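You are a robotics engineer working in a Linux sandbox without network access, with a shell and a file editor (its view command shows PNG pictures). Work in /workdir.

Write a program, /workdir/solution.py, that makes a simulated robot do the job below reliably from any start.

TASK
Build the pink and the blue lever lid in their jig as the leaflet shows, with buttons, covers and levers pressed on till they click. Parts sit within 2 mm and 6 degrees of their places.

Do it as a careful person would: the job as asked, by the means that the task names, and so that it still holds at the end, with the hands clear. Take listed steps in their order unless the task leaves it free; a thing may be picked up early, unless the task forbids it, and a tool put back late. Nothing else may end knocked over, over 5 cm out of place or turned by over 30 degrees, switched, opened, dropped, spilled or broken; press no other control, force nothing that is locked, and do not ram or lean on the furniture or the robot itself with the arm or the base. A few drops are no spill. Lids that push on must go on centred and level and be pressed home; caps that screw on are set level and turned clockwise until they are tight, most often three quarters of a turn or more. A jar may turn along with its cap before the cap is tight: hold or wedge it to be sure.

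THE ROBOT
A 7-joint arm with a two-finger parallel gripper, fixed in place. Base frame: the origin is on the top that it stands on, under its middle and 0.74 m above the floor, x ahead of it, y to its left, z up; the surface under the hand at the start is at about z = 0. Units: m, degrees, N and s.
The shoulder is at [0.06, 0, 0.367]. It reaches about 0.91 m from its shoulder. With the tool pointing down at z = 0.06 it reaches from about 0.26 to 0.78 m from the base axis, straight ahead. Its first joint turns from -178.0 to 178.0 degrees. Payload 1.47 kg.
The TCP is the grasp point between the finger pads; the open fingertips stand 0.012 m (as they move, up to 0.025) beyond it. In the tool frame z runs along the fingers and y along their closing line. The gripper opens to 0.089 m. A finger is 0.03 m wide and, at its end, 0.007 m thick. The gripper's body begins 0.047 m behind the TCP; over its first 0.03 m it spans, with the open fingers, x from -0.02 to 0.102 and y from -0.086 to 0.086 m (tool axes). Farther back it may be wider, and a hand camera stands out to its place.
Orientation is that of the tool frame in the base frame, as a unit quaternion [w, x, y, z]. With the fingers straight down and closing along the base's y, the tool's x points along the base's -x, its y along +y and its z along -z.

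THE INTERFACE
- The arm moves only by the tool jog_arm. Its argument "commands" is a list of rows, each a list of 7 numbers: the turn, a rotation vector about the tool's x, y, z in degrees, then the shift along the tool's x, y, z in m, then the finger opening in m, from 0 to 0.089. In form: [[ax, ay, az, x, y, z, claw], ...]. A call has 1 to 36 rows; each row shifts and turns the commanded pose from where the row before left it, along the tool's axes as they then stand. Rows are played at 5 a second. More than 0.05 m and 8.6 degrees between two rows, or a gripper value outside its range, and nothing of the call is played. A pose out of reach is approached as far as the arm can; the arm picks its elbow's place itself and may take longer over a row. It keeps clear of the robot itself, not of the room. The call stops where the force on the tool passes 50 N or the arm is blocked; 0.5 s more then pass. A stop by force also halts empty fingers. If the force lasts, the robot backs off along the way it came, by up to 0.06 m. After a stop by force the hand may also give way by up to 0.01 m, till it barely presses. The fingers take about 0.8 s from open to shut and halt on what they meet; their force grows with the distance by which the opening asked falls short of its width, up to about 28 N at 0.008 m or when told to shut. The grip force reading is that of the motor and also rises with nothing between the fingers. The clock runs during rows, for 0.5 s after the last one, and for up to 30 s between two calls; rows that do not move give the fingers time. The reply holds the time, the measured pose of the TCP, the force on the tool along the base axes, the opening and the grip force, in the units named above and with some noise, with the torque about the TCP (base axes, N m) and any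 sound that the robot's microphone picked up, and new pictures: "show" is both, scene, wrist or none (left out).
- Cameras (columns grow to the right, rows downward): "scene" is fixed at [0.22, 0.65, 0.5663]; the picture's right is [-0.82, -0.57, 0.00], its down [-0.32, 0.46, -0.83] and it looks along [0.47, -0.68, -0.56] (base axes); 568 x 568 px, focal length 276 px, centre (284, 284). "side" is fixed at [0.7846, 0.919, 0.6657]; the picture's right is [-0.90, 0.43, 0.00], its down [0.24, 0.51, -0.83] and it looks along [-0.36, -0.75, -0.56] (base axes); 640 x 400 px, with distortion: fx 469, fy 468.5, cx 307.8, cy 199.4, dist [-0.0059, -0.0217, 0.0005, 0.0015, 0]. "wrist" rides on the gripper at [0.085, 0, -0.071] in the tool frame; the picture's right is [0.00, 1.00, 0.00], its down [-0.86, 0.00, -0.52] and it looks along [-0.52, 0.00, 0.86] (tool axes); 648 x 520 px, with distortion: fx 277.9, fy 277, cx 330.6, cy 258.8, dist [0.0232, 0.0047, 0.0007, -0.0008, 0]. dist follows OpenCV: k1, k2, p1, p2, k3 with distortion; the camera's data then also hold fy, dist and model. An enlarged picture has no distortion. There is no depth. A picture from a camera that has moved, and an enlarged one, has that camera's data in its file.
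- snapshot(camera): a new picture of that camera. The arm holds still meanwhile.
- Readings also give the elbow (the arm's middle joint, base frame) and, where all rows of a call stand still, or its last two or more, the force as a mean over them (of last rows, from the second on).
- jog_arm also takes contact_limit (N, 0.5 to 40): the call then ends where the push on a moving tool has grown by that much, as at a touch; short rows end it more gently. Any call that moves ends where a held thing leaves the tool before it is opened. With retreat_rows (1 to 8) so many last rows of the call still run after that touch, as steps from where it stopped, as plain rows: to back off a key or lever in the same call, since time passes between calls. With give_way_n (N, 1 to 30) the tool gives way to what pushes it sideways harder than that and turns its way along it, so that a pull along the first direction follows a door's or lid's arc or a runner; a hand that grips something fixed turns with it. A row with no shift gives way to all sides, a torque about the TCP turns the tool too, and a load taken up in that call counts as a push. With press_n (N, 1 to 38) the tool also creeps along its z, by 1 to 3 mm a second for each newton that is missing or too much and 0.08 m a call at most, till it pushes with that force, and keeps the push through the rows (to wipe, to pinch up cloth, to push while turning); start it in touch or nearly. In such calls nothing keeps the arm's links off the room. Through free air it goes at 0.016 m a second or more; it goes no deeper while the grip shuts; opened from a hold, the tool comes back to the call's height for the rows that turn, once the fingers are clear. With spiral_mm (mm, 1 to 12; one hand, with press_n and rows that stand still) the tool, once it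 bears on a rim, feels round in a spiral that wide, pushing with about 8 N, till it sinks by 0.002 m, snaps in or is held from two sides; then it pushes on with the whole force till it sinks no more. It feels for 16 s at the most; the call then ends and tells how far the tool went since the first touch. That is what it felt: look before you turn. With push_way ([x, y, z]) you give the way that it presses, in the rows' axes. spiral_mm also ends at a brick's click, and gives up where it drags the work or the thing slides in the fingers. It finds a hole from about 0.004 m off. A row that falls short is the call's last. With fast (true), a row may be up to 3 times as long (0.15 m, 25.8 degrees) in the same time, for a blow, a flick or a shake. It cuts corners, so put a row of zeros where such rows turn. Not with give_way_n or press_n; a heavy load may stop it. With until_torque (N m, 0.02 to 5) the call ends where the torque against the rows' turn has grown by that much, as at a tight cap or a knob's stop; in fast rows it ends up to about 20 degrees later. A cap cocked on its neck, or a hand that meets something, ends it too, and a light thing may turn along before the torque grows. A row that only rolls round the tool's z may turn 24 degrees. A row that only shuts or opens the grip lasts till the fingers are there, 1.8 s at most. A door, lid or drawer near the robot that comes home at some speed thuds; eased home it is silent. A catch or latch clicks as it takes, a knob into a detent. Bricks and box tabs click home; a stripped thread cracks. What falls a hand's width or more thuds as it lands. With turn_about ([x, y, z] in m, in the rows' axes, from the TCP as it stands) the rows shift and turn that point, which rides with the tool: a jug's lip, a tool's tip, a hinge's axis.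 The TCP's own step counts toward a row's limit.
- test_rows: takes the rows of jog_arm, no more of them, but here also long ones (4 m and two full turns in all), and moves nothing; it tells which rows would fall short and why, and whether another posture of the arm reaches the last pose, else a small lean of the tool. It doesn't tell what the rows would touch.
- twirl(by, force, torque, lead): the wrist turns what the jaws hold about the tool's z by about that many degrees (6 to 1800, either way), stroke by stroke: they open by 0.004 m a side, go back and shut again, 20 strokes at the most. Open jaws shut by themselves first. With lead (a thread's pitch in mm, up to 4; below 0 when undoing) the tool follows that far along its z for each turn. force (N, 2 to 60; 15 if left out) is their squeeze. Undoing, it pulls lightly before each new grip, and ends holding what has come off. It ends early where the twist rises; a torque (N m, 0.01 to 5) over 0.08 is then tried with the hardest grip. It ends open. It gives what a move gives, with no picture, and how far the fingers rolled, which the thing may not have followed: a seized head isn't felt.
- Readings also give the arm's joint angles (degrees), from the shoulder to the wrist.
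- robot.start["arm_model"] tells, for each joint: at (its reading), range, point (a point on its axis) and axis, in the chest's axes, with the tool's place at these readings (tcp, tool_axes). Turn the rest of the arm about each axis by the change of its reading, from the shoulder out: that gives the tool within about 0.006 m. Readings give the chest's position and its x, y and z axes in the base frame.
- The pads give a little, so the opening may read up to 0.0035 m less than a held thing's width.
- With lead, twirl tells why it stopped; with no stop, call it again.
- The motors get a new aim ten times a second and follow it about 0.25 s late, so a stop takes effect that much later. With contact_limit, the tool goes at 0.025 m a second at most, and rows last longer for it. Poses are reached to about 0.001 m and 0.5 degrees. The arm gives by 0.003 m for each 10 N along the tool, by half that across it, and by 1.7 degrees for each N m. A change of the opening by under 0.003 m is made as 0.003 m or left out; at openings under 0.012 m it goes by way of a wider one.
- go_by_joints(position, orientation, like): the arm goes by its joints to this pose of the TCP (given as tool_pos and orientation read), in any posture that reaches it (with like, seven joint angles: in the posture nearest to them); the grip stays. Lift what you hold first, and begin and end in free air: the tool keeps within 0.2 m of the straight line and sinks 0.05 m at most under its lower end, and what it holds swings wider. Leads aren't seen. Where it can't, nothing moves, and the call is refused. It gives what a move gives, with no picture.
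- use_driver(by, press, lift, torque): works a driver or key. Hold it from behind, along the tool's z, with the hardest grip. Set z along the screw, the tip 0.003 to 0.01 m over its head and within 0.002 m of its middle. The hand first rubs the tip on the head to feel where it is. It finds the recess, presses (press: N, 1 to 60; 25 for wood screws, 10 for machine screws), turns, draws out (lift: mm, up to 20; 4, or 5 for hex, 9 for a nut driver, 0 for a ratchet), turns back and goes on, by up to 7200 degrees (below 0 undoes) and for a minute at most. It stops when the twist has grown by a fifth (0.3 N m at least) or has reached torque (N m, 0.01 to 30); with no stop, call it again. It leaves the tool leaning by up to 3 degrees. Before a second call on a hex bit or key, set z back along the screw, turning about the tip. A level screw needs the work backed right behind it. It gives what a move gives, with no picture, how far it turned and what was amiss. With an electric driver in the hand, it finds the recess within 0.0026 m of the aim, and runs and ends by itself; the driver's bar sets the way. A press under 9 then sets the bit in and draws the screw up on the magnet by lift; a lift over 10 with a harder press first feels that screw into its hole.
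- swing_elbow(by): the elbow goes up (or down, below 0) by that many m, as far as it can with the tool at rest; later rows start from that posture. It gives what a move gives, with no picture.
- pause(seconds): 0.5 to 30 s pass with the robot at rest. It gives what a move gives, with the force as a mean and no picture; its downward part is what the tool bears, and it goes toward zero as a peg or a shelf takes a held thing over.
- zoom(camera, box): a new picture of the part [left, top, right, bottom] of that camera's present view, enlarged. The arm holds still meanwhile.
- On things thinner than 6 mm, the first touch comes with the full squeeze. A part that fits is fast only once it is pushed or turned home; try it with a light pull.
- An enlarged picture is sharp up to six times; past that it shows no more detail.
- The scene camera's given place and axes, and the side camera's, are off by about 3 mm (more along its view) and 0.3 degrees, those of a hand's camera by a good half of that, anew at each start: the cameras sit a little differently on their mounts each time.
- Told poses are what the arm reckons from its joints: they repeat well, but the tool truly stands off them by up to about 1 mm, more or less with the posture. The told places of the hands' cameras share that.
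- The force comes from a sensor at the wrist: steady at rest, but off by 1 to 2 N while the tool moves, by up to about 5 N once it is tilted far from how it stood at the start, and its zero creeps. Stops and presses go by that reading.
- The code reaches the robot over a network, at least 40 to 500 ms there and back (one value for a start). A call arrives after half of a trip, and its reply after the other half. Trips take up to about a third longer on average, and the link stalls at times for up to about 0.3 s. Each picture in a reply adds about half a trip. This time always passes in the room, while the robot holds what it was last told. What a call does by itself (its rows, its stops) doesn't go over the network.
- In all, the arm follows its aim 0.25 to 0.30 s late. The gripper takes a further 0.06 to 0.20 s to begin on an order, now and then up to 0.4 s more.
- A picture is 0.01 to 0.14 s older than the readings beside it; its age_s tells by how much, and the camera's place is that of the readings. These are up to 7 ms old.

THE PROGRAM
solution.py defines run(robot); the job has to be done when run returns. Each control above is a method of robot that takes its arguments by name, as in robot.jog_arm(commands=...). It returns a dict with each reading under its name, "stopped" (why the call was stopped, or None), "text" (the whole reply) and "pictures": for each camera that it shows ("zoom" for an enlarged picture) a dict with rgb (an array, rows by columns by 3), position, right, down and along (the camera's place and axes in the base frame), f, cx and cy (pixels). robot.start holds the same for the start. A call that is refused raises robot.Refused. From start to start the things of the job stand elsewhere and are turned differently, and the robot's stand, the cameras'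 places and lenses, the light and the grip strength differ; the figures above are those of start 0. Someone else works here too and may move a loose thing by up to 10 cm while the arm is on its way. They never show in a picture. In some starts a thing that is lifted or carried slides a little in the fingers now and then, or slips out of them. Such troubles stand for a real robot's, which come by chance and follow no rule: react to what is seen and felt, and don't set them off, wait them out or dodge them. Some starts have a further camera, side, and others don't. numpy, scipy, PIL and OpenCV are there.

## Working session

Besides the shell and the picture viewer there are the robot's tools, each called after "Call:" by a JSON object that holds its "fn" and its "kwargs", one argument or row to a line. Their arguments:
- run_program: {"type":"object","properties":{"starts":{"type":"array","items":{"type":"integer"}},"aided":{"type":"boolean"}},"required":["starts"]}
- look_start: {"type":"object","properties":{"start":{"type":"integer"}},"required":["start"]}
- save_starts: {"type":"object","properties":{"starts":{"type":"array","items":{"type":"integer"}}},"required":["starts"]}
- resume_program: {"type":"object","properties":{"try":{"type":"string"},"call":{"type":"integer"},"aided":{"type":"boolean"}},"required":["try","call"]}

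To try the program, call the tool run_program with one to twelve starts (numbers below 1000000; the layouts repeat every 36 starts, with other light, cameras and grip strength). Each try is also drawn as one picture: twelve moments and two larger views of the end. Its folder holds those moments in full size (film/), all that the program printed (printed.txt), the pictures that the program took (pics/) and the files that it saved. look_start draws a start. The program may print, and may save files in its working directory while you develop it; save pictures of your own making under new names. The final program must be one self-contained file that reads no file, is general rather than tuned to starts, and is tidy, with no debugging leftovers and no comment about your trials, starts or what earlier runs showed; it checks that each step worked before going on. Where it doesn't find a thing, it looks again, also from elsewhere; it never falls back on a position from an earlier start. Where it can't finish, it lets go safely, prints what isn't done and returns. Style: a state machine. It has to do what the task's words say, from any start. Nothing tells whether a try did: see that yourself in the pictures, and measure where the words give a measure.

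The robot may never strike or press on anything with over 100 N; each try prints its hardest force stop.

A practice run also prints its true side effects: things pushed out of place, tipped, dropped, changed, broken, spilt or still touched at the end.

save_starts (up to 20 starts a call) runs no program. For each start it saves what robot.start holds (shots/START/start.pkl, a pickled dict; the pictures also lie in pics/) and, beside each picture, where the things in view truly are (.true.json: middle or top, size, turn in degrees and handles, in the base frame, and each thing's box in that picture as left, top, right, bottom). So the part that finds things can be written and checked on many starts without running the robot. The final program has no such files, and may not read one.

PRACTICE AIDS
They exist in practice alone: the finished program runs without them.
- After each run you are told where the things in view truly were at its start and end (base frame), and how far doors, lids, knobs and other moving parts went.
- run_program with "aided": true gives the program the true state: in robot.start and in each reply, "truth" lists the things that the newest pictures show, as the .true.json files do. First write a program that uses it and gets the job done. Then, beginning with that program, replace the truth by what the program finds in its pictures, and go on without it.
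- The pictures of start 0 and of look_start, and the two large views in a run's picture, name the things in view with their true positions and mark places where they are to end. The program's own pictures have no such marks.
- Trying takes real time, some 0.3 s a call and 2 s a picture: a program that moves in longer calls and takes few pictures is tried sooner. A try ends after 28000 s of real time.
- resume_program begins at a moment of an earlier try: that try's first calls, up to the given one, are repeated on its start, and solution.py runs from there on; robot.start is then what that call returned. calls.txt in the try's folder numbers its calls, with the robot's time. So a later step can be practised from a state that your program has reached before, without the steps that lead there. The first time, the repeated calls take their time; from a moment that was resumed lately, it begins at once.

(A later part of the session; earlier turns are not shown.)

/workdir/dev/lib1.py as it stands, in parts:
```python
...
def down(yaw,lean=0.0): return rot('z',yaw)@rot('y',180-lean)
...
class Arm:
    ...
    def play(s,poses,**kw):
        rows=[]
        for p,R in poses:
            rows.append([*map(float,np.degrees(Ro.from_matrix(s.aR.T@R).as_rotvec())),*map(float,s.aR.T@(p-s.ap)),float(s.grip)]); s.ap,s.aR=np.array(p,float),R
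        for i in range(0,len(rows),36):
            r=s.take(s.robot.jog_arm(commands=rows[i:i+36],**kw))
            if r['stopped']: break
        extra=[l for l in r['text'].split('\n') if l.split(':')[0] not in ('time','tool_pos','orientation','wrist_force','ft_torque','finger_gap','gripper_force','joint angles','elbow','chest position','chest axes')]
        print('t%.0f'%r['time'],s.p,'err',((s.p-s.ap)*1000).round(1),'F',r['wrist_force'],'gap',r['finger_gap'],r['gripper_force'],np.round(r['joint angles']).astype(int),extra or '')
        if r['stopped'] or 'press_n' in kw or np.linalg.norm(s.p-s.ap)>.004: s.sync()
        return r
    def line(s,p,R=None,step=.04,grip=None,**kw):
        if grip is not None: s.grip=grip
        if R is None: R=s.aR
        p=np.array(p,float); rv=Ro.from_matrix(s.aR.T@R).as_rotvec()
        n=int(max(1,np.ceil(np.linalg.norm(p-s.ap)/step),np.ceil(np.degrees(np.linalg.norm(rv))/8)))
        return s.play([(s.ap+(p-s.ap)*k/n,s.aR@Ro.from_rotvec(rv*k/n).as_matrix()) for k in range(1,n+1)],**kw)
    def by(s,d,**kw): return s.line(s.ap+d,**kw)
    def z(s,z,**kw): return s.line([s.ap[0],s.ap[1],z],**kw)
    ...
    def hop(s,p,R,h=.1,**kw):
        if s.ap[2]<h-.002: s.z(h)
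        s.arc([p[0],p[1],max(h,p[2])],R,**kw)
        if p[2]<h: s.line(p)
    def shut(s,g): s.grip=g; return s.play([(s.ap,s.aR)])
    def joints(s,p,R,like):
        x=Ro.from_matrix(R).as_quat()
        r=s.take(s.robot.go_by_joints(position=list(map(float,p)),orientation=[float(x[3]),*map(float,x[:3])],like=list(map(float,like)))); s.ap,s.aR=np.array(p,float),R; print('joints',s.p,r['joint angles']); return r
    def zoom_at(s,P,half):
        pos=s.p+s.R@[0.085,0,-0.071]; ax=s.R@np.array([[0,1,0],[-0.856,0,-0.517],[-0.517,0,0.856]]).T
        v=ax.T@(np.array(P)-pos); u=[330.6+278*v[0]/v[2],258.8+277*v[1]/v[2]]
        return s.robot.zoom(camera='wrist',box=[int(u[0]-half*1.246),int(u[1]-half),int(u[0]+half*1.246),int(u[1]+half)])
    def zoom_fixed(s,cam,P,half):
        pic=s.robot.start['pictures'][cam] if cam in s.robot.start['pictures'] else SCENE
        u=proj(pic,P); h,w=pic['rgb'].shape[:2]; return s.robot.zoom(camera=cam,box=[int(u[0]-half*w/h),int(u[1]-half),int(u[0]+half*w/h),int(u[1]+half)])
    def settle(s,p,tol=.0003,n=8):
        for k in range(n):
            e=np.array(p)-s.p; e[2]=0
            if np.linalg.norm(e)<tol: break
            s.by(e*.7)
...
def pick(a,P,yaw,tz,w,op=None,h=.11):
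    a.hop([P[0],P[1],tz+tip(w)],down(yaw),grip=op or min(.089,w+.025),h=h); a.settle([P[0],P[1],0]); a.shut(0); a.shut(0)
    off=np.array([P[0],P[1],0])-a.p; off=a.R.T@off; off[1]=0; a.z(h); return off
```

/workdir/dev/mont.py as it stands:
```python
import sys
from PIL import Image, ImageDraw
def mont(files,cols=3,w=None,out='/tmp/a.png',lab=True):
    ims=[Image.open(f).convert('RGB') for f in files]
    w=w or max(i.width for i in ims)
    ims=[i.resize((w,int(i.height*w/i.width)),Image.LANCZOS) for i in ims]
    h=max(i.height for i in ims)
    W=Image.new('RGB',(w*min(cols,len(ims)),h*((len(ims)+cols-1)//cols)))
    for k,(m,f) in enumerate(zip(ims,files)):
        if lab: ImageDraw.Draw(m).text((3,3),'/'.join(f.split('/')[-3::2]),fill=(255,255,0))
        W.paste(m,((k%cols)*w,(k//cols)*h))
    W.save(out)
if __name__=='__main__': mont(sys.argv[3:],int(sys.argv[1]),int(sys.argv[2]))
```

View /tmp/a.png

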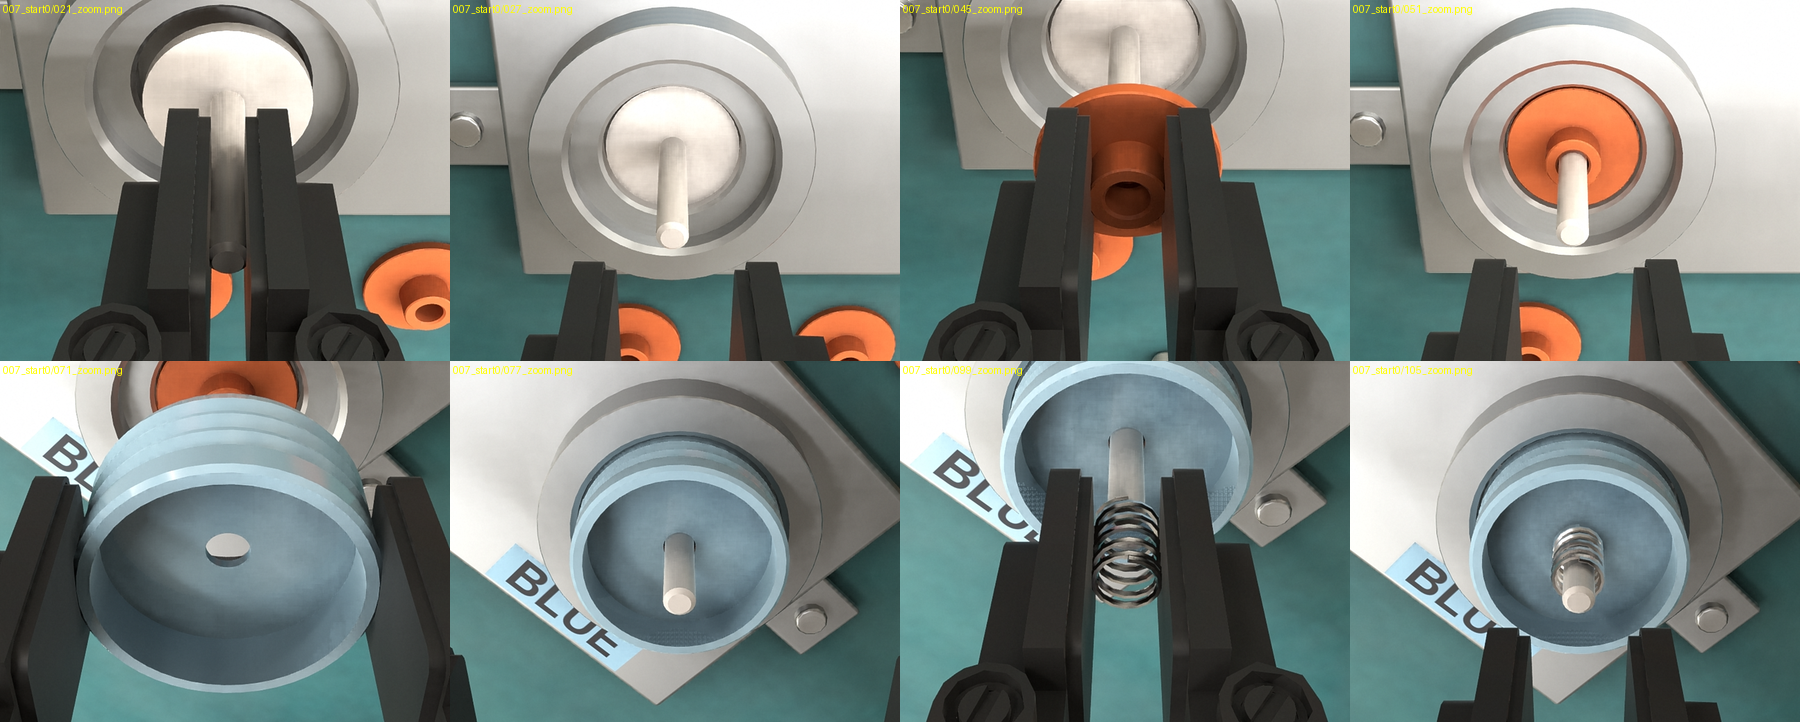

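```bash
cd /workdir; tail -2 runs/007_start0/calls.txt; sed -i "s/'chest position','chest axes')/'chest position','chest axes',\"joints allow a turn about the tool's z of\")/" dev/lib1.py; cat > /tmp/m.py <<'E'
def run(robot):
    a=Arm(robot); N=np.array([.3333,.17,0])
    def put(off,yaw,z0,z1,lim=4,N=N):
        R=down(yaw); p=N-R@off
        a.hop([p[0],p[1],z0],R,h=.12); a.settle(p); a.zoom_at(a.p+[0,0,-.025],80)
        print('DOWN'); a.z(z1,step=.003,contact_limit=lim)
    def press(n,rows=8,**kw):
        print('PRESS',n); r=a.play([(a.ap,a.aR)]*rows,press_n=n,**kw); print([k for k in r if k not in robot.start]); return r
    def leave(g):
        a.shut(g); a.z(.12); a.zoom_at(N+[0,0,.05],80)
    print('BUTTON'); off=pick(a,[.484,.3063],220,.002,.014); put(off,220,.089,.07)
    press(5); press(10); press(20); press(30); a.zoom_fixed('scene',N+[0,0,.05],24); leave(.025)
    print('COVER'); a.z(.12); off=pick(a,[.323,-.031],142,.010,.06,h=.12); put(off,135.08,.092,.06)
    press(5); press(10); press(20); press(30); a.zoom_fixed('scene',N+[0,0,.05],24); leave(.08)
    print('LEVER'); a.hop([.44,.088,.09],down(-44)); a.zoom_at([.466,.062,.005],70)
E
cat dev/lib1.py /tmp/m.py > solution.py
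```

```text
87 105.5 s jog_arm
88 105.6 s zoom
```

Call:
{"fn": "resume_program", "kwargs": {
  "try": "007_start0",
  "call": 87,
  "aided": true
}}

```text
start 0: the program ran to its end; ended at 189 s after 64 calls; force stops 0; side effects: none; picture: runs/008_start0/film.png
truly, at the start (base frame, m): lid valve middle [0.65, 0.378, 0.023], turned -139.0 degrees; valve seal middle [0.38, 0.101, 0.006], turned 64.0 degrees; lid stopper middle [0.519, 0.257, 0.012], turned 29.0 degrees; valve spring middle [0.729, 0.387, 0.008], turned 50.0 degrees; lid valve middle [0.511, 0.139, 0.023], turned -179.0 degrees; valve seal middle [0.432, 0.152, 0.006], turned -2.0 degrees; lid stopper middle [0.333, -0.265, 0.012], turned -71.0 degrees; valve spring middle [0.289, 0.047, 0.008], turned -4.0 degrees; valve button middle [0.484, 0.306, 0.006], turned 60.0 degrees; lid cover middle [0.762, 0.223, 0.014], turned -172.0 degrees; lid lever middle [0.555, 0.38, 0.005], turned -49.0 degrees; valve button middle [0.439, 0.02, 0.006], turned -149.0 degrees; lid cover middle [0.323, -0.031, 0.014], turned 142.0 degrees; lid lever middle [0.466, 0.062, 0.005], turned -44.0 degrees; leaflet middle [0.593, -0.013, 0.133], turned -135.0 degrees
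truly, at the end (base frame, m): lid valve middle [0.65, 0.378, 0.023], turned -139.0 degrees; valve seal middle [0.38, 0.101, 0.006], turned 64.0 degrees; lid stopper middle [0.519, 0.257, 0.012], turned 29.0 degrees; valve spring middle [0.729, 0.387, 0.008], turned 50.0 degrees; lid valve middle [0.253, 0.045, 0.023], turned 102.0 degrees; valve seal middle [0.259, 0.037, 0.031], turned -74.0 degrees; lid stopper middle [0.255, 0.043, 0.025], turned -14.0 degrees; valve spring middle [0.251, 0.049, 0.018], turned -16.0 degrees; valve button middle [0.245, 0.057, 0.008], turned -137.0 degrees; lid cover middle [0.762, 0.223, 0.014], turned -172.0 degrees; lid lever middle [0.555, 0.38, 0.005], turned -49.0 degrees; valve button middle [0.439, 0.02, 0.006], turned -149.0 degrees; lid cover middle [0.334, 0.17, 0.04], turned 135.0 degrees; lid lever middle [0.466, 0.062, 0.005], turned -44.0 degrees; leaflet middle [0.596, -0.021, 0.133], turned -133.0 degrees
 -10 -15 170  -8  19  37] 
t158 [0.3343 0.1676 0.1195] err [ 0.5 -1.9 -0.5] F [-0.3, 0.5, -0.2] gap 0.06 27.6 [ 24   0   7 159   0  20  77] 
t159 [0.3337 0.1686 0.0917] err [-0.1 -0.9 -0.3] F [-0.3, 0.4, -0.2] gap 0.06 27.0 [ 24   7   6 159  -4  14  79] 
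t160 [0.3337 0.1685 0.0917] err [-0.2 -1.6 -0.3] F [-0.3, 0.4, -0.2] gap 0.06 27.6 [ 24   7   6 159  -4  14  79] 
t161 [0.3342 0.1697 0.0916] err [ 0.2 -1.1 -0.4] F [-0.3, 0.4, -0.3] gap 0.06 28.3 [ 24   7   7 159  -4  14  80] 
t162 [0.3341 0.1696 0.0915] err [ 0.4 -1.1 -0.5] F [-0.3, 0.4, -0.3] gap 0.06 28.0 [ 24   7   7 159  -4  14  80] 
t163 [0.333  0.1692 0.0915] err [-0.5 -1.4 -0.5] F [-0.3, 0.5, -0.3] gap 0.06 27.4 [ 24   7   7 159  -4  14  80] 
t164 [0.3343 0.1698 0.0917] err [ 0.3 -1.  -0.3] F [-0.2, 0.5, -0.3] gap 0.06 27.9 [ 24   7   7 159  -4  14  80] 
t164 [0.3342 0.1697 0.0916] err [ 0.5 -0.9 -0.4] F [-0.3, 0.4, -0.2] gap 0.06 27.2 [ 24   7   7 159  -4  14  80] 
t165 [0.3332 0.1691 0.0914] err [-0.2 -1.3 -0.6] F [-0.3, 0.5, -0.4] gap 0.06 27.1 [ 24   7   7 159  -4  14  80] 
t166 [0.3333 0.1692 0.0914] err [-0.6 -1.5 -0.6] F [-0.2, 0.5, -0.3] gap 0.06 27.9 [ 24   7   7 159  -4  14  80] 
DOWN
t169 [0.3336 0.1693 0.0599] err [-0.3 -1.4 -0.1] F [-0.4, 0.6, -0.3] gap 0.06 27.6 [ 27  15   3 158  -8   7  82] 
PRESS 5
t172 [0.3343 0.1699 0.0573] err [ 0.4 -0.8 -2.7] F [-0.1, 1.0, 4.3] gap 0.06 27.9 [ 27  16   3 158  -8   7  83] ['mean force: [-0.64, 0.43, 4.16]']
['mean force']
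PRESS 10
t174 [0.3344 0.1697 0.0571] err [ 0.1 -0.2 -0.2] F [-2.3, -1.3, 8.5] gap 0.06 27.7 [ 27  16   3 158  -8   6  83] ['mean force: [-1.71, -0.12, 9.15]']
['mean force']
PRESS 20
t176 [0.3345 0.1697 0.0569] err [ 0.1  0.  -0.2] F [-4.6, -2.0, 19.8] gap 0.06 27.6 [ 27  16   3 158  -8   7  83] ['mean force: [-4.5, -1.74, 19.28]']
['mean force']
PRESS 30
t178 [0.3349 0.1693 0.05  ] err [ 0.4 -0.4 -6.9] F [-5.9, -5.1, 29.4] gap 0.06 28.3 [ 28  18   2 157  -8   5  83] ['mean force: [-5.8, -3.07, 25.62]']
['mean force']
t181 [0.3351 0.1693 0.0499] err [ 0.2  0.  -0.1] F [-0.3, 0.4, -0.3] gap 0.0803 0.0 [ 28  18   2 157  -8   5  83] ['mean force: [-0.31, 0.36, -0.01]']
t183 [0.335  0.1691 0.1098] err [  0.1  -0.2 -10.2] F [-0.2, 0.4, -0.4] gap 0.0803 0.0 [ 24   3   8 159  -2  18  78] 
LEVER
t188 [0.4394 0.0889 0.1005] err [-0.6  0.9  0.5] F [-0.5, 0.4, -0.2] gap 0.0803 0.0 [ -11   15   22  145  -15   22 -112] 
t189 [0.4396 0.0887 0.091 ] err [-0.4  0.7  1. ] F [-0.5, 0.6, -0.1] gap 0.0803 0.0 [ -10   17   21  145  -18   20 -110]
```

```bash
cd /workdir; R=$(ls -d runs/* | tail -1); python3 dev/mont.py 4 450 $R/pics/*_zoom.png; grep -A2 -E "DOWN|PRESS" $R/printed.txt | cut -c1-330
```

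```text
DOWN
t126 [0.3342 0.1704 0.0764] err [1.6 1.4 6.4] F [-0.5, 0.4, 0.7] gap 0.0141 27.6 [ 27  11   4 158  -3  11  -6] ["stopped in row 7: the force on the tool changed by as much as was asked; the commanded pose now lies on the row's line, as far along as the tool got"]
PRESS 5
t128 [0.3343 0.1704 0.0761] err [ 0.1  0.  -0.3] F [-0.7, 0.2, 5.2] gap 0.0141 28.2 [ 27  11   4 159  -3  10  -6] ['mean force: [-0.71, 0.17, 4.99]']
['mean force']
PRESS 10
t131 [0.3345 0.1706 0.076 ] err [ 0.2  0.2 -0.1] F [-1.6, -0.2, 8.3] gap 0.0141 28.2 [ 27  11   4 158  -3  10  -6] ['mean force: [-1.7, -0.32, 9.21]']
['mean force']
PRESS 20
t133 [0.3345 0.1711 0.0756] err [ 0.   0.5 -0.4] F [-3.8, -1.5, 18.8] gap 0.0141 28.0 [ 27  11   4 158  -3  10  -6] ['mean force: [-3.97, -1.57, 19.02]']
['mean force']
PRESS 30
t135 [0.3352 0.1715 0.0645] err [  0.7   0.4 -11.1] F [-5.1, 0.8, 22.5] gap 0.0136 27.9 [ 28  14   3 158  -4   8  -6] ['mean force: [-4.67, -1.08, 23.24]', 'heard: snap']
['mean force', 'heard']
--
DOWN
t169 [0.3336 0.1693 0.0599] err [-0.3 -1.4 -0.1] F [-0.4, 0.6, -0.3] gap 0.06 27.6 [ 27  15   3 158  -8   7  82] 
PRESS 5
t172 [0.3343 0.1699 0.0573] err [ 0.4 -0.8 -2.7] F [-0.1, 1.0, 4.3] gap 0.06 27.9 [ 27  16   3 158  -8   7  83] ['mean force: [-0.64, 0.43, 4.16]']
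['mean force']
PRESS 10
t174 [0.3344 0.1697 0.0571] err [ 0.1 -0.2 -0.2] F [-2.3, -1.3, 8.5] gap 0.06 27.7 [ 27  16   3 158  -8   6  83] ['mean force: [-1.71, -0.12, 9.15]']
['mean force']
PRESS 20
t176 [0.3345 0.1697 0.0569] err [ 0.1  0.  -0.2] F [-4.6, -2.0, 19.8] gap 0.06 27.6 [ 27  16   3 158  -8   7  83] ['mean force: [-4.5, -1.74, 19.28]']
['mean force']
PRESS 30
t178 [0.3349 0.1693 0.05  ] err [ 0.4 -0.4 -6.9] F [-5.9, -5.1, 29.4] gap 0.06 28.3 [ 28  18   2 157  -8   5  83] ['mean force: [-5.8, -3.07, 25.62]']
['mean force']
```

View /tmp/a.png

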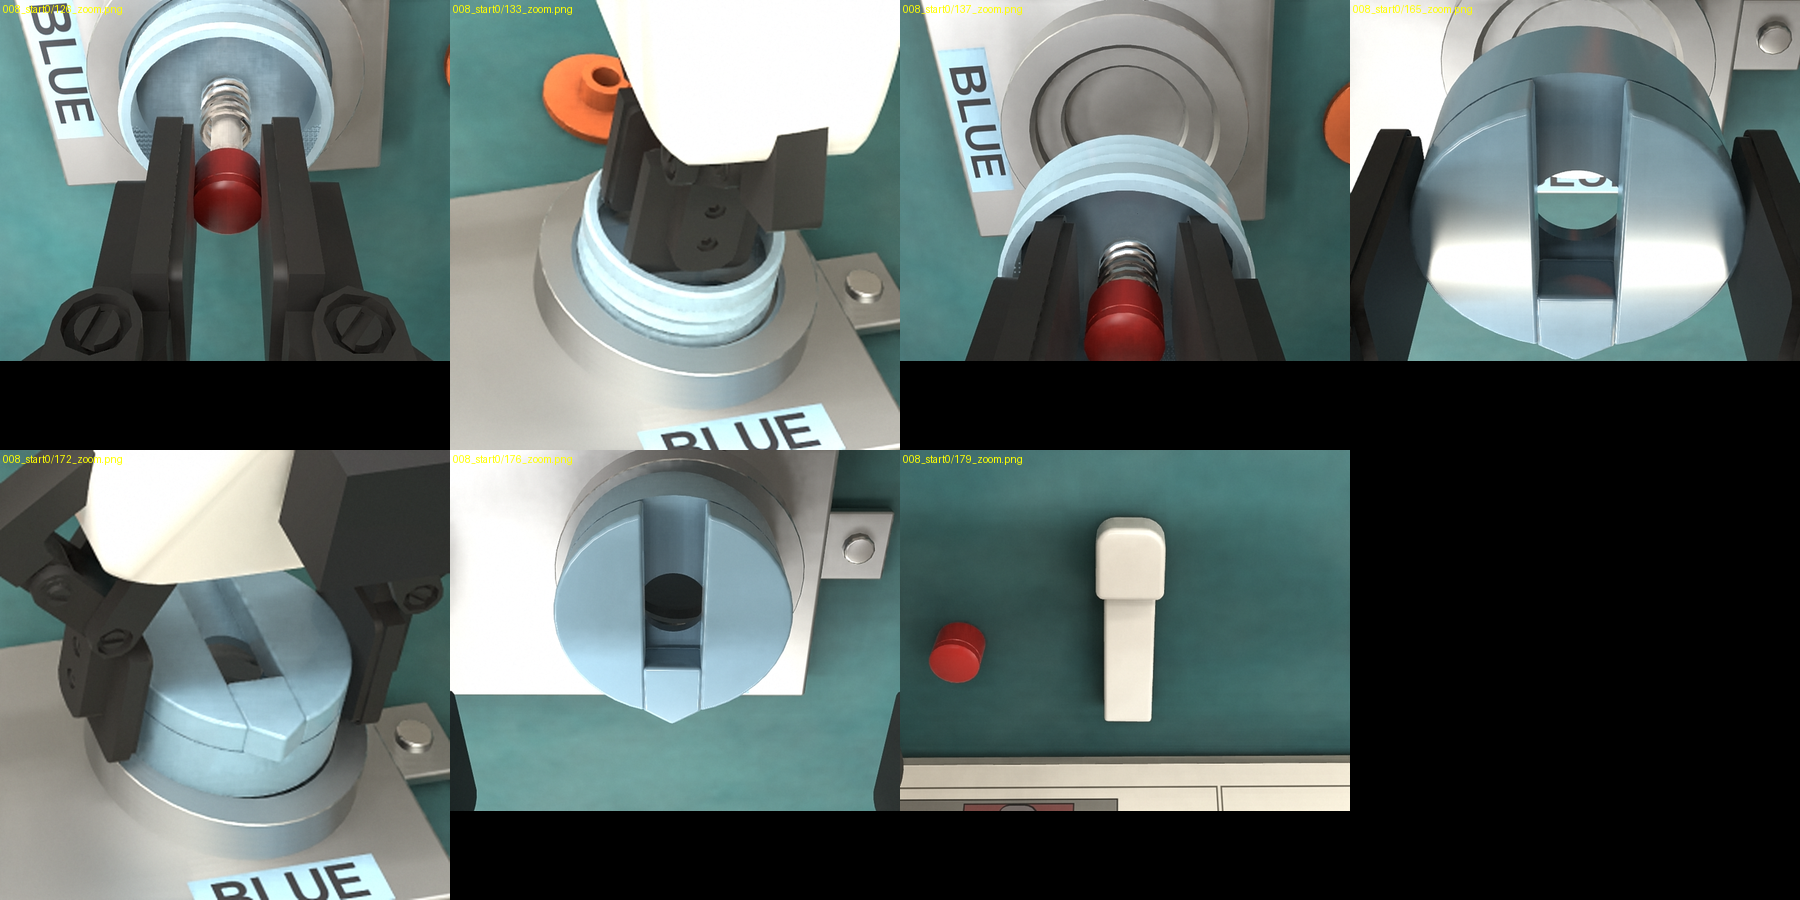

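```bash
cd /workdir; cat > /tmp/m.py <<'E'
def run(robot):
    a=Arm(robot); N=np.array([.3333,.17,0])
    def put(off,yaw,z0,z1,lim=4,N=N):
        R=down(yaw); p=N-R@off
        a.hop([p[0],p[1],z0],R,h=.12); a.settle(p,n=4)
        print('DOWN'); a.z(z1,step=.003,contact_limit=lim)
    def press(n,rows=6,**kw):
        print('PRESS',n); r=a.play([(a.ap,a.aR)]*rows,press_n=n,**kw); return r
    def leave(g):
        a.shut(g); a.z(.12); a.zoom_at(N+[0,0,.05],80)
    def thumb(yaw,z0,N=N):
        a.hop([N[0],N[1],z0],down(yaw),h=.12,grip=0); print('DOWN');a.z(z0-.02,step=.003,contact_limit=3)
        for n in (5,10,15,20,25,30,38):
            if 'heard' in press(n): break
        press(5)
        a.z(.12); a.zoom_at(N+[0,0,.05],80); a.zoom_fixed('scene',N+[0,0,.05],24)
    print('BUTTON'); off=pick(a,[.484,.3063],220,.002,.014); put(off,220,.089,.07)
    press(5); leave(.019); thumb(220,.096)
    print('COVER'); a.z(.12); off=pick(a,[.323,-.031],142,.010,.06,h=.12); put(off,135.08,.10,.06)
    press(5); leave(.08); thumb(225,.1)
    print('LEVER'); a.hop([.44,.088,.09],down(-44),grip=.04); a.zoom_at([.466,.062,.005],70)
    d=np.array([np.cos(np.radians(-44)),np.sin(np.radians(-44)),0])
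    off=pick(a,np.array([.466,.062,0])-d*.030,-44,.0015,.018,h=.12); a.zoom_at(a.p+a.R@[-.01,0,.02],90)
E
cat dev/lib1.py /tmp/m.py > solution.py
```

```text
(no output)
```

Call:
{"fn": "resume_program", "kwargs": {
  "try": "007_start0",
  "call": 87,
  "aided": true
}}

```text
start 0: the program ran to its end; ended at 208 s after 83 calls; force stops 0; side effects: lev lever blue is still touched; picture: runs/009_start0/film.png
truly, at the start (base frame, m): lid valve middle [0.65, 0.378, 0.023], turned -139.0 degrees; valve seal middle [0.38, 0.101, 0.006], turned 64.0 degrees; lid stopper middle [0.519, 0.257, 0.012], turned 29.0 degrees; valve spring middle [0.729, 0.387, 0.008], turned 50.0 degrees; lid valve middle [0.511, 0.139, 0.023], turned -179.0 degrees; valve seal middle [0.432, 0.152, 0.006], turned -2.0 degrees; lid stopper middle [0.333, -0.265, 0.012], turned -71.0 degrees; valve spring middle [0.289, 0.047, 0.008], turned -4.0 degrees; valve button middle [0.484, 0.306, 0.006], turned 60.0 degrees; lid cover middle [0.762, 0.223, 0.014], turned -172.0 degrees; lid lever middle [0.555, 0.38, 0.005], turned -49.0 degrees; valve button middle [0.439, 0.02, 0.006], turned -149.0 degrees; lid cover middle [0.323, -0.031, 0.014], turned 142.0 degrees; lid lever middle [0.466, 0.062, 0.005], turned -44.0 degrees; leaflet middle [0.593, -0.013, 0.133], turned -135.0 degrees
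truly, at the end (base frame, m): lid valve middle [0.65, 0.378, 0.023], turned -139.0 degrees; valve seal middle [0.38, 0.101, 0.006], turned 64.0 degrees; lid stopper middle [0.519, 0.257, 0.012], turned 29.0 degrees; valve spring middle [0.729, 0.387, 0.008], turned 50.0 degrees; lid stopper middle [0.333, 0.17, 0.032], turned -30.0 degrees; valve button middle [0.333, 0.17, 0.056], turned 62.0 degrees; lid cover middle [0.762, 0.223, 0.014], turned -172.0 degrees; lid lever middle [0.555, 0.38, 0.005], turned -49.0 degrees; valve button middle [0.439, 0.02, 0.006], turned -149.0 degrees; lid cover middle [0.332, 0.171, 0.052], turned 136.0 degrees; lid lever middle [0.465, 0.062, 0.097], turned -44.0 degrees; leaflet middle [0.596, -0.021, 0.133], turned -133.0 degrees
['mean force: [-1.7, -0.27, 9.76]']
PRESS 15
t186 [0.3343 0.1702 0.0899] err [-0.5 -0.1 -1. ] F [-3.8, -1.4, 14.3] gap 0.0 21.7 [ 25   8   6 159  -2  14 -11] ['mean force: [-3.5, -1.2, 13.93]', 'heard: snap']
PRESS 5
t188 [0.3341 0.1701 0.0899] err [-0.2 -0.1  0. ] F [-0.2, 0.9, 5.0] gap 0.0 21.9 [ 25   7   6 159  -2  14 -11] ['mean force: [-0.47, 0.65, 5.45]']
t189 [0.3329 0.1694 0.1177] err [-1.2 -0.7 -2.3] F [-0.5, 0.7, -0.3] gap 0.0 21.1 [ 25   0   7 160   0  20 -14] 
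LEVER
t193 [0.4392 0.0877 0.0967] err [-0.8 -0.3 -3.3] F [-0.4, 0.8, -0.3] gap 0.04 0.2 [   2   14   10  146   -7   20 -118] 
t194 [0.4396 0.0875 0.0874] err [-0.4 -0.5 -2.6] F [-0.5, 0.5, -0.1] gap 0.04 0.1 [   3   16    9  145   -8   19 -117] 
t195 [0.4389 0.087  0.1174] err [-1.1 -1.  -2.6] F [-0.3, 0.6, -0.6] gap 0.04 0.0 [   1   10   11  146   -5   24 -120] 
t196 [0.4436 0.0825 0.1172] err [-0.8 -0.3 -2.8] F [-0.3, 0.7, -0.4] gap 0.0429 0.1 [   0   11   11  145   -5   24 -120] 
t197 [0.4443 0.082  0.0239] err [-0.1 -0.8 -2.6] F [-1.0, 0.3, 1.7] gap 0.0429 0.1 [   5   29    4  142  -13    9 -114] 
t198 [0.4442 0.0835 0.0239] err [-0.3  0.1 -2.6] F [-0.3, 0.4, -0.3] gap 0.0429 0.0 [   5   29    4  142  -13    9 -114] 
t199 [0.445  0.0826 0.0237] err [ 0.3 -0.4 -2.8] F [-0.4, 0.2, -0.2] gap 0.0429 0.0 [   5   29    4  142  -13    9 -114] 
t200 [0.4436 0.0826 0.0239] err [-0.7 -0.5 -2.6] F [-0.4, 0.3, -0.5] gap 0.0429 0.1 [   5   29    4  142  -13    9 -114] 
t201 [0.4449 0.0827 0.0239] err [ 0.1 -0.6 -2.6] F [-0.4, 0.5, -0.5] gap 0.0429 0.1 [   5   29    4  142  -13    9 -114] 
t202 [0.4442 0.0836 0.0239] err [-0.3  0.2 -2.6] F [-0.4, 0.4, -0.5] gap 0.0429 0.0 [   5   29    4  142  -13    9 -114] 
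t203 [0.4441 0.0818 0.0237] err [-0.5 -1.1 -2.8] F [-0.5, 0.4, -0.6] gap 0.0429 0.0 [   5   29    4  142  -13    9 -114] 
t204 [0.4443 0.0834 0.0237] err [-0.6 -0.2 -2.8] F [-0.4, 0.5, -0.4] gap 0.0429 0.0 [   5   29    4  142  -13    9 -114] 
t204 [0.4444 0.0833 0.0238] err [-0.6  0.1 -2.7] F [-0.3, 0.3, -0.4] gap 0.0429 0.0 [   5   29    4  142  -13    9 -114] 
t206 [0.4449 0.0822 0.0252] err [-0.1 -1.  -1.3] F [-2.3, -0.1, 4.7] gap 0.0179 27.4 [   5   29    4  142  -13   10 -114] ['mean force: [-1.6, 0.06, 3.16]']
t207 [0.4449 0.0822 0.0252] err [-0.1 -1.  -1.3] F [-2.3, -0.1, 4.7] gap 0.0179 27.8 [   5   29    4  142  -13   10 -114] ['mean force: [-2.27, -0.17, 4.7]']
t208 [0.4436 0.0828 0.1175] err [-1.4 -0.4 -2.5] F [-0.5, 0.5, -0.6] gap 0.0179 28.2 [   1   11   10  145   -5   24 -120]
```

```bash
cd /workdir; R=$(ls -d runs/* | tail -1); python3 dev/mont.py 4 450 $R/pics/*_zoom.png; grep -A1 -E "DOWN|PRESS" $R/printed.txt | grep -v '^--' | cut -c1-175 | paste - -; tail -1 $R/calls.txt
```

```text
DOWN	t122 [0.3339 0.1705 0.0775] err [1.  1.2 7.5] F [-0.2, 0.3, 0.8] gap 0.0141 27.9 [ 27  10   4 159  -3  11  -6] ["stopped in row 6: the force on the tool changed by as much as 
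PRESS 5	t124 [0.3341 0.1707 0.0772] err [ 0.2  0.2 -0.3] F [-0.8, 0.1, 5.4] gap 0.0141 27.7 [ 27  11   4 159  -3  11  -6] ['mean force: [-0.78, 0.06, 5.04]']
DOWN	t131 [0.3329 0.1699 0.0866] err [-0.4 -0.1 10.6] F [-0.4, 0.4, 1.0] gap 0.0 22.1 [ 26   8   5 159  -4  14  -5] ["stopped in row 5: the force on the tool changed by as much as 
PRESS 5	t133 [0.3331 0.1701 0.0863] err [ 0.2  0.2 -0.3] F [-1.0, 0.1, 4.5] gap 0.0 22.1 [ 26   8   5 159  -5  13  -5] ['mean force: [-0.98, 0.13, 4.19]']
PRESS 10	t135 [0.3332 0.1701 0.0857] err [ 0.1  0.  -0.6] F [-1.7, -0.2, 8.4] gap 0.0 21.8 [ 26   8   5 159  -5  13  -5] ['mean force: [-1.93, -0.4, 9.53]']
PRESS 15	t136 [0.3335 0.1703 0.0854] err [ 0.3  0.2 -0.3] F [-3.8, -1.7, 16.6] gap 0.0 22.5 [ 26   8   5 159  -5  13  -4] ['mean force: [-3.34, -1.27, 14.87]']
PRESS 20	t138 [0.3336 0.1705 0.0853] err [ 0.1  0.2 -0.1] F [-4.7, -2.1, 19.7] gap 0.0 22.3 [ 26   9   5 158  -5  13  -4] ['mean force: [-4.58, -2.07, 19.34]']
PRESS 25	t140 [0.3333 0.1705 0.0844] err [-0.3  0.  -0.9] F [-5.8, -2.9, 23.3] gap 0.0 21.6 [ 26   9   5 158  -5  13  -4] ['mean force: [-6.03, -3.06, 24.07]', 'heard: snap']
PRESS 5	t142 [0.3328 0.1702 0.0849] err [-0.5 -0.3  0.5] F [-1.3, -0.2, 5.8] gap 0.0 21.3 [ 26   9   5 159  -5  13  -4] ['mean force: [-1.53, -0.19, 6.79]']
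DOWN	t170 [0.332  0.1711 0.0692] err [-1.  -1.2  9.2] F [-0.7, 0.2, 1.5] gap 0.06 27.8 [ 28  12   3 158  -2   9  78] ["stopped in row 12: the force on the tool changed by as much a
PRESS 5	t172 [0.332  0.1715 0.0689] err [ 0.   0.4 -0.3] F [-2.2, 0.0, 5.4] gap 0.06 27.5 [ 28  13   3 158  -3   9  79] ['mean force: [-1.91, 0.11, 4.41]']
DOWN	t180 [0.3346 0.1704 0.0911] err [ 1.3  0.4 11.1] F [-0.5, 0.4, 1.5] gap 0.0 20.8 [ 25   7   6 159  -2  14 -12] ["stopped in row 4: the force on the tool changed by as much as 
PRESS 5	t182 [0.3344 0.1702 0.091 ] err [-0.2 -0.2 -0.1] F [-0.4, 0.5, 5.0] gap 0.0 22.1 [ 25   7   6 159  -2  14 -12] ['mean force: [-0.43, 0.42, 4.9]']
PRESS 10	t184 [0.3348 0.1703 0.0909] err [ 0.4  0.1 -0.1] F [-2.1, -0.3, 10.4] gap 0.0 22.0 [ 25   7   6 159  -2  14 -12] ['mean force: [-1.7, -0.27, 9.76]']
PRESS 15	t186 [0.3343 0.1702 0.0899] err [-0.5 -0.1 -1. ] F [-3.8, -1.4, 14.3] gap 0.0 21.7 [ 25   8   6 159  -2  14 -11] ['mean force: [-3.5, -1.2, 13.93]', 'heard: snap']
PRESS 5	t188 [0.3341 0.1701 0.0899] err [-0.2 -0.1  0. ] F [-0.2, 0.9, 5.0] gap 0.0 21.9 [ 25   7   6 159  -2  14 -11] ['mean force: [-0.47, 0.65, 5.45]']
170 208.0 s zoom
```

View /tmp/a.png

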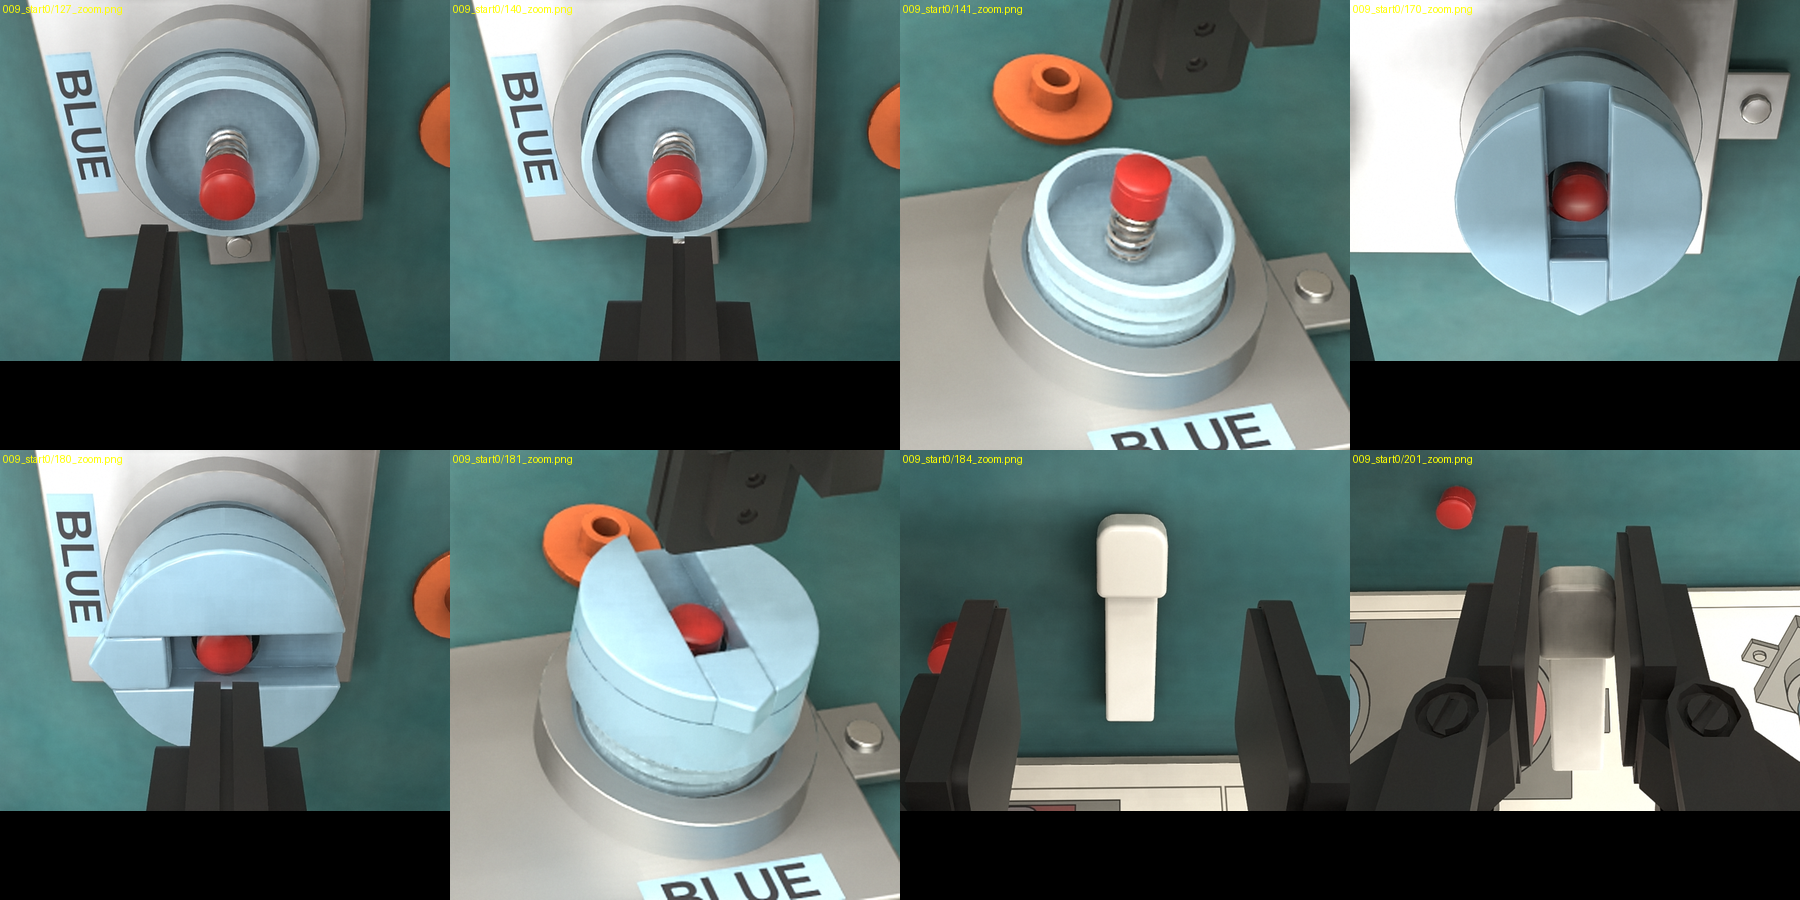

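```bash
cd /workdir; cat > /tmp/m.py <<'E'
def run(robot):
    import io,contextlib
    a=Arm(robot); rng=np.random.default_rng(0)
    a.joints([0.33,0.33,0.33],down(225),[45,-15,0,132,0,63,0])
    a.line([.3,.33,.09]); P=a.ap.copy(); R=a.aR
    res={}
    def log(k): res.setdefault(k,[]).append(np.r_[(a.p-a.ap)*1000,np.degrees(Ro.from_matrix(a.R@a.aR.T).as_rotvec()),a.ap,a.r['joint angles']])
    with contextlib.redirect_stdout(io.StringIO()):
        for i in range(10):
            Q=P+rng.uniform(-.01,.01,3)
            a.line(Q); log('plain')
            a.play([(Q,R)]*3); log('wait')
            a.by([0,0,-.004],step=.001,contact_limit=4); log('slow4')
            a.by([0,0,-.004],step=.004); log('fast4')
            Q=a.ap.copy()
            a.play([(Q+.0025*.72**k*np.array([np.cos(k*2.1),np.sin(k*2.1),0]),R) for k in range(9)]+[(Q,R)]); log('dither')
            a.by([0,0,-.003],step=.0005); log('creep3')
        Q=a.ap.copy()
        for k in list(range(12))+list(range(12,-1,-1)): a.line(Q+[0,k*.00025,0]); log('ramp')
    for k,v in res.items():
        v=np.array(v); print(k,'mean',v[:,:6].mean(0).round(2),'sd',v[:,:6].std(0).round(2))
    for v in res['ramp']: print(((v[6:9]-Q)*1000+v[:3]).round(1),v[9:])
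    pickle.dump(res,open('out.pkl','wb'))
E
cat dev/lib1.py /tmp/m.py > solution.py
```

```text
(no output)
```

Call:
{"fn": "run_program", "kwargs": {
  "starts": [2],
  "aided": true
}}

```text
start 2: the program ran to its end; ended at 118 s after 87 calls; force stops 0; side effects: none; picture: runs/010_start2/film.png
truly, at the start (base frame, m): lid valve middle [0.69, 0.204, 0.023], turned 62.0 degrees; valve seal middle [0.377, 0.192, 0.006], turned -124.0 degrees; lid stopper middle [0.597, 0.29, 0.012], turned -170.0 degrees; valve spring middle [0.567, -0.03, 0.008], turned -35.0 degrees; lid valve middle [0.441, -0.087, 0.023], turned 110.0 degrees; valve seal middle [0.506, -0.038, 0.006], turned -163.0 degrees; lid stopper middle [0.388, -0.184, 0.012], turned 161.0 degrees; valve spring middle [0.363, -0.115, 0.008], turned 15.0 degrees; valve button middle [0.609, 0.073, 0.006], turned -57.0 degrees; lid cover middle [0.756, 0.005, 0.014], turned -109.0 degrees; lid lever middle [0.472, 0.129, 0.005], turned 69.0 degrees; valve button middle [0.295, -0.383, 0.006], turned -139.0 degrees; lid cover middle [0.306, -0.267, 0.014], turned 143.0 degrees; lid lever middle [0.261, -0.318, 0.018], turned -45.0 degrees; leaflet middle [0.593, -0.225, 0.133], turned -135.0 degrees
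truly, at the end (base frame, m): lid valve middle [0.69, 0.204, 0.023], turned 62.0 degrees; valve seal middle [0.377, 0.192, 0.006], turned -124.0 degrees; lid stopper middle [0.597, 0.29, 0.012], turned -170.0 degrees; valve spring middle [0.567, -0.03, 0.008], turned -35.0 degrees; lid valve middle [0.441, -0.087, 0.023], turned 110.0 degrees; valve seal middle [0.506, -0.038, 0.006], turned -163.0 degrees; lid stopper middle [0.388, -0.184, 0.012], turned 161.0 degrees; valve spring middle [0.363, -0.115, 0.008], turned 15.0 degrees; valve button middle [0.609, 0.073, 0.006], turned -57.0 degrees; lid cover middle [0.756, 0.005, 0.014], turned -109.0 degrees; lid lever middle [0.472, 0.129, 0.005], turned 69.0 degrees; valve button middle [0.295, -0.383, 0.006], turned -139.0 degrees; lid cover middle [0.306, -0.267, 0.014], turned 143.0 degrees; lid lever middle [0.261, -0.318, 0.018], turned -45.0 degrees
joints [0.3298 0.3307 0.3295] [46.7, -8.1, 3.9, 125.4, 0.7, 62.6, 5.1]
t6 [0.3    0.3291 0.0897] err [ 0.  -0.9 -0.3] F [0.1, 0.1, 0.2] gap 0.0888 0.0 [ 48  18   5 142  -4  20  12] 
plain mean [0.28 0.14 0.59 0.1  0.03 0.13] sd [0.36 0.47 0.58 0.02 0.04 0.  ]
wait mean [0.38 0.23 0.61 0.11 0.04 0.13] sd [0.25 0.42 0.55 0.   0.   0.  ]
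slow4 mean [0.56 0.37 0.81 0.11 0.04 0.13] sd [0.32 0.2  0.45 0.   0.   0.  ]
fast4 mean [0.54 0.45 0.61 0.11 0.04 0.13] sd [0.28 0.23 0.66 0.   0.   0.  ]
dither mean [0.59 0.5  0.62 0.11 0.04 0.13] sd [0.18 0.24 0.57 0.   0.   0.  ]
creep3 mean [0.6  0.42 1.05 0.11 0.04 0.13] sd [0.22 0.3  0.77 0.   0.   0.  ]
ramp mean [1.04 0.75 2.07 0.11 0.04 0.13] sd [0.14 0.34 0.12 0.   0.   0.  ]
[0.9 0.7 2.3] [ 46.2  20.    6.1 139.6  -5.8  20.5  12.3]
[0.9 0.7 2.3] [ 46.2  20.    6.1 139.6  -5.8  20.5  12.3]
[0.9 0.7 2.3] [ 46.2  20.    6.1 139.6  -5.8  20.5  12.3]
[1.  1.7 2.2] [ 46.3  20.1   6.1 139.4  -5.8  20.6  12.3]
[1.  1.6 2.1] [ 46.3  20.1   6.1 139.4  -5.8  20.6  12.3]
[1.  1.6 2.1] [ 46.3  20.1   6.1 139.4  -5.8  20.6  12.3]
[1.1 2.7 2.2] [ 46.3  20.2   6.1 139.2  -5.8  20.7  12.4]
[1.1 2.5 2.1] [ 46.3  20.2   6.1 139.2  -5.8  20.6  12.4]
[1.1 2.6 2.1] [ 46.3  20.2   6.1 139.2  -5.8  20.6  12.4]
[1.1 2.6 2.1] [ 46.3  20.2   6.1 139.2  -5.8  20.6  12.4]
[1.2 3.8 2.1] [ 46.4  20.3   6.1 139.   -5.8  20.7  12.5]
[1.1 3.6 2.1] [ 46.4  20.4   6.1 139.   -5.8  20.7  12.5]
[1.2 3.6 2.1] [ 46.4  20.3   6.1 139.   -5.8  20.7  12.5]
[1.2 3.6 2.1] [ 46.4  20.3   6.1 139.   -5.8  20.7  12.5]
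[1.2 3.6 2.1] [ 46.4  20.3   6.1 139.   -5.8  20.7  12.5]
[1.2 3.6 2.1] [ 46.4  20.3   6.1 139.   -5.8  20.7  12.5]
[1.2 2.5 1.8] [ 46.3  20.3   6.1 139.2  -5.8  20.6  12.4]
[1.2 2.7 2. ] [ 46.3  20.2   6.1 139.2  -5.8  20.6  12.4]
[1.2 2.6 1.9] [ 46.3  20.2   6.1 139.2  -5.8  20.6  12.4]
[1.2 2.6 1.9] [ 46.3  20.2   6.1 139.2  -5.8  20.6  12.4]
[0.9 1.3 2. ] [ 46.2  20.1   6.1 139.4  -5.8  20.5  12.3]
[1.  1.5 2. ] [ 46.2  20.1   6.1 139.4  -5.8  20.5  12.3]
[1.  1.4 2. ] [ 46.2  20.2   6.1 139.4  -5.8  20.6  12.3]
[0.7 0.5 1.9] [ 46.2  20.1   6.1 139.6  -5.8  20.5  12.3]
[0.8 0.7 2.1] [ 46.2  20.    6.1 139.6  -5.8  20.5  12.3]
```

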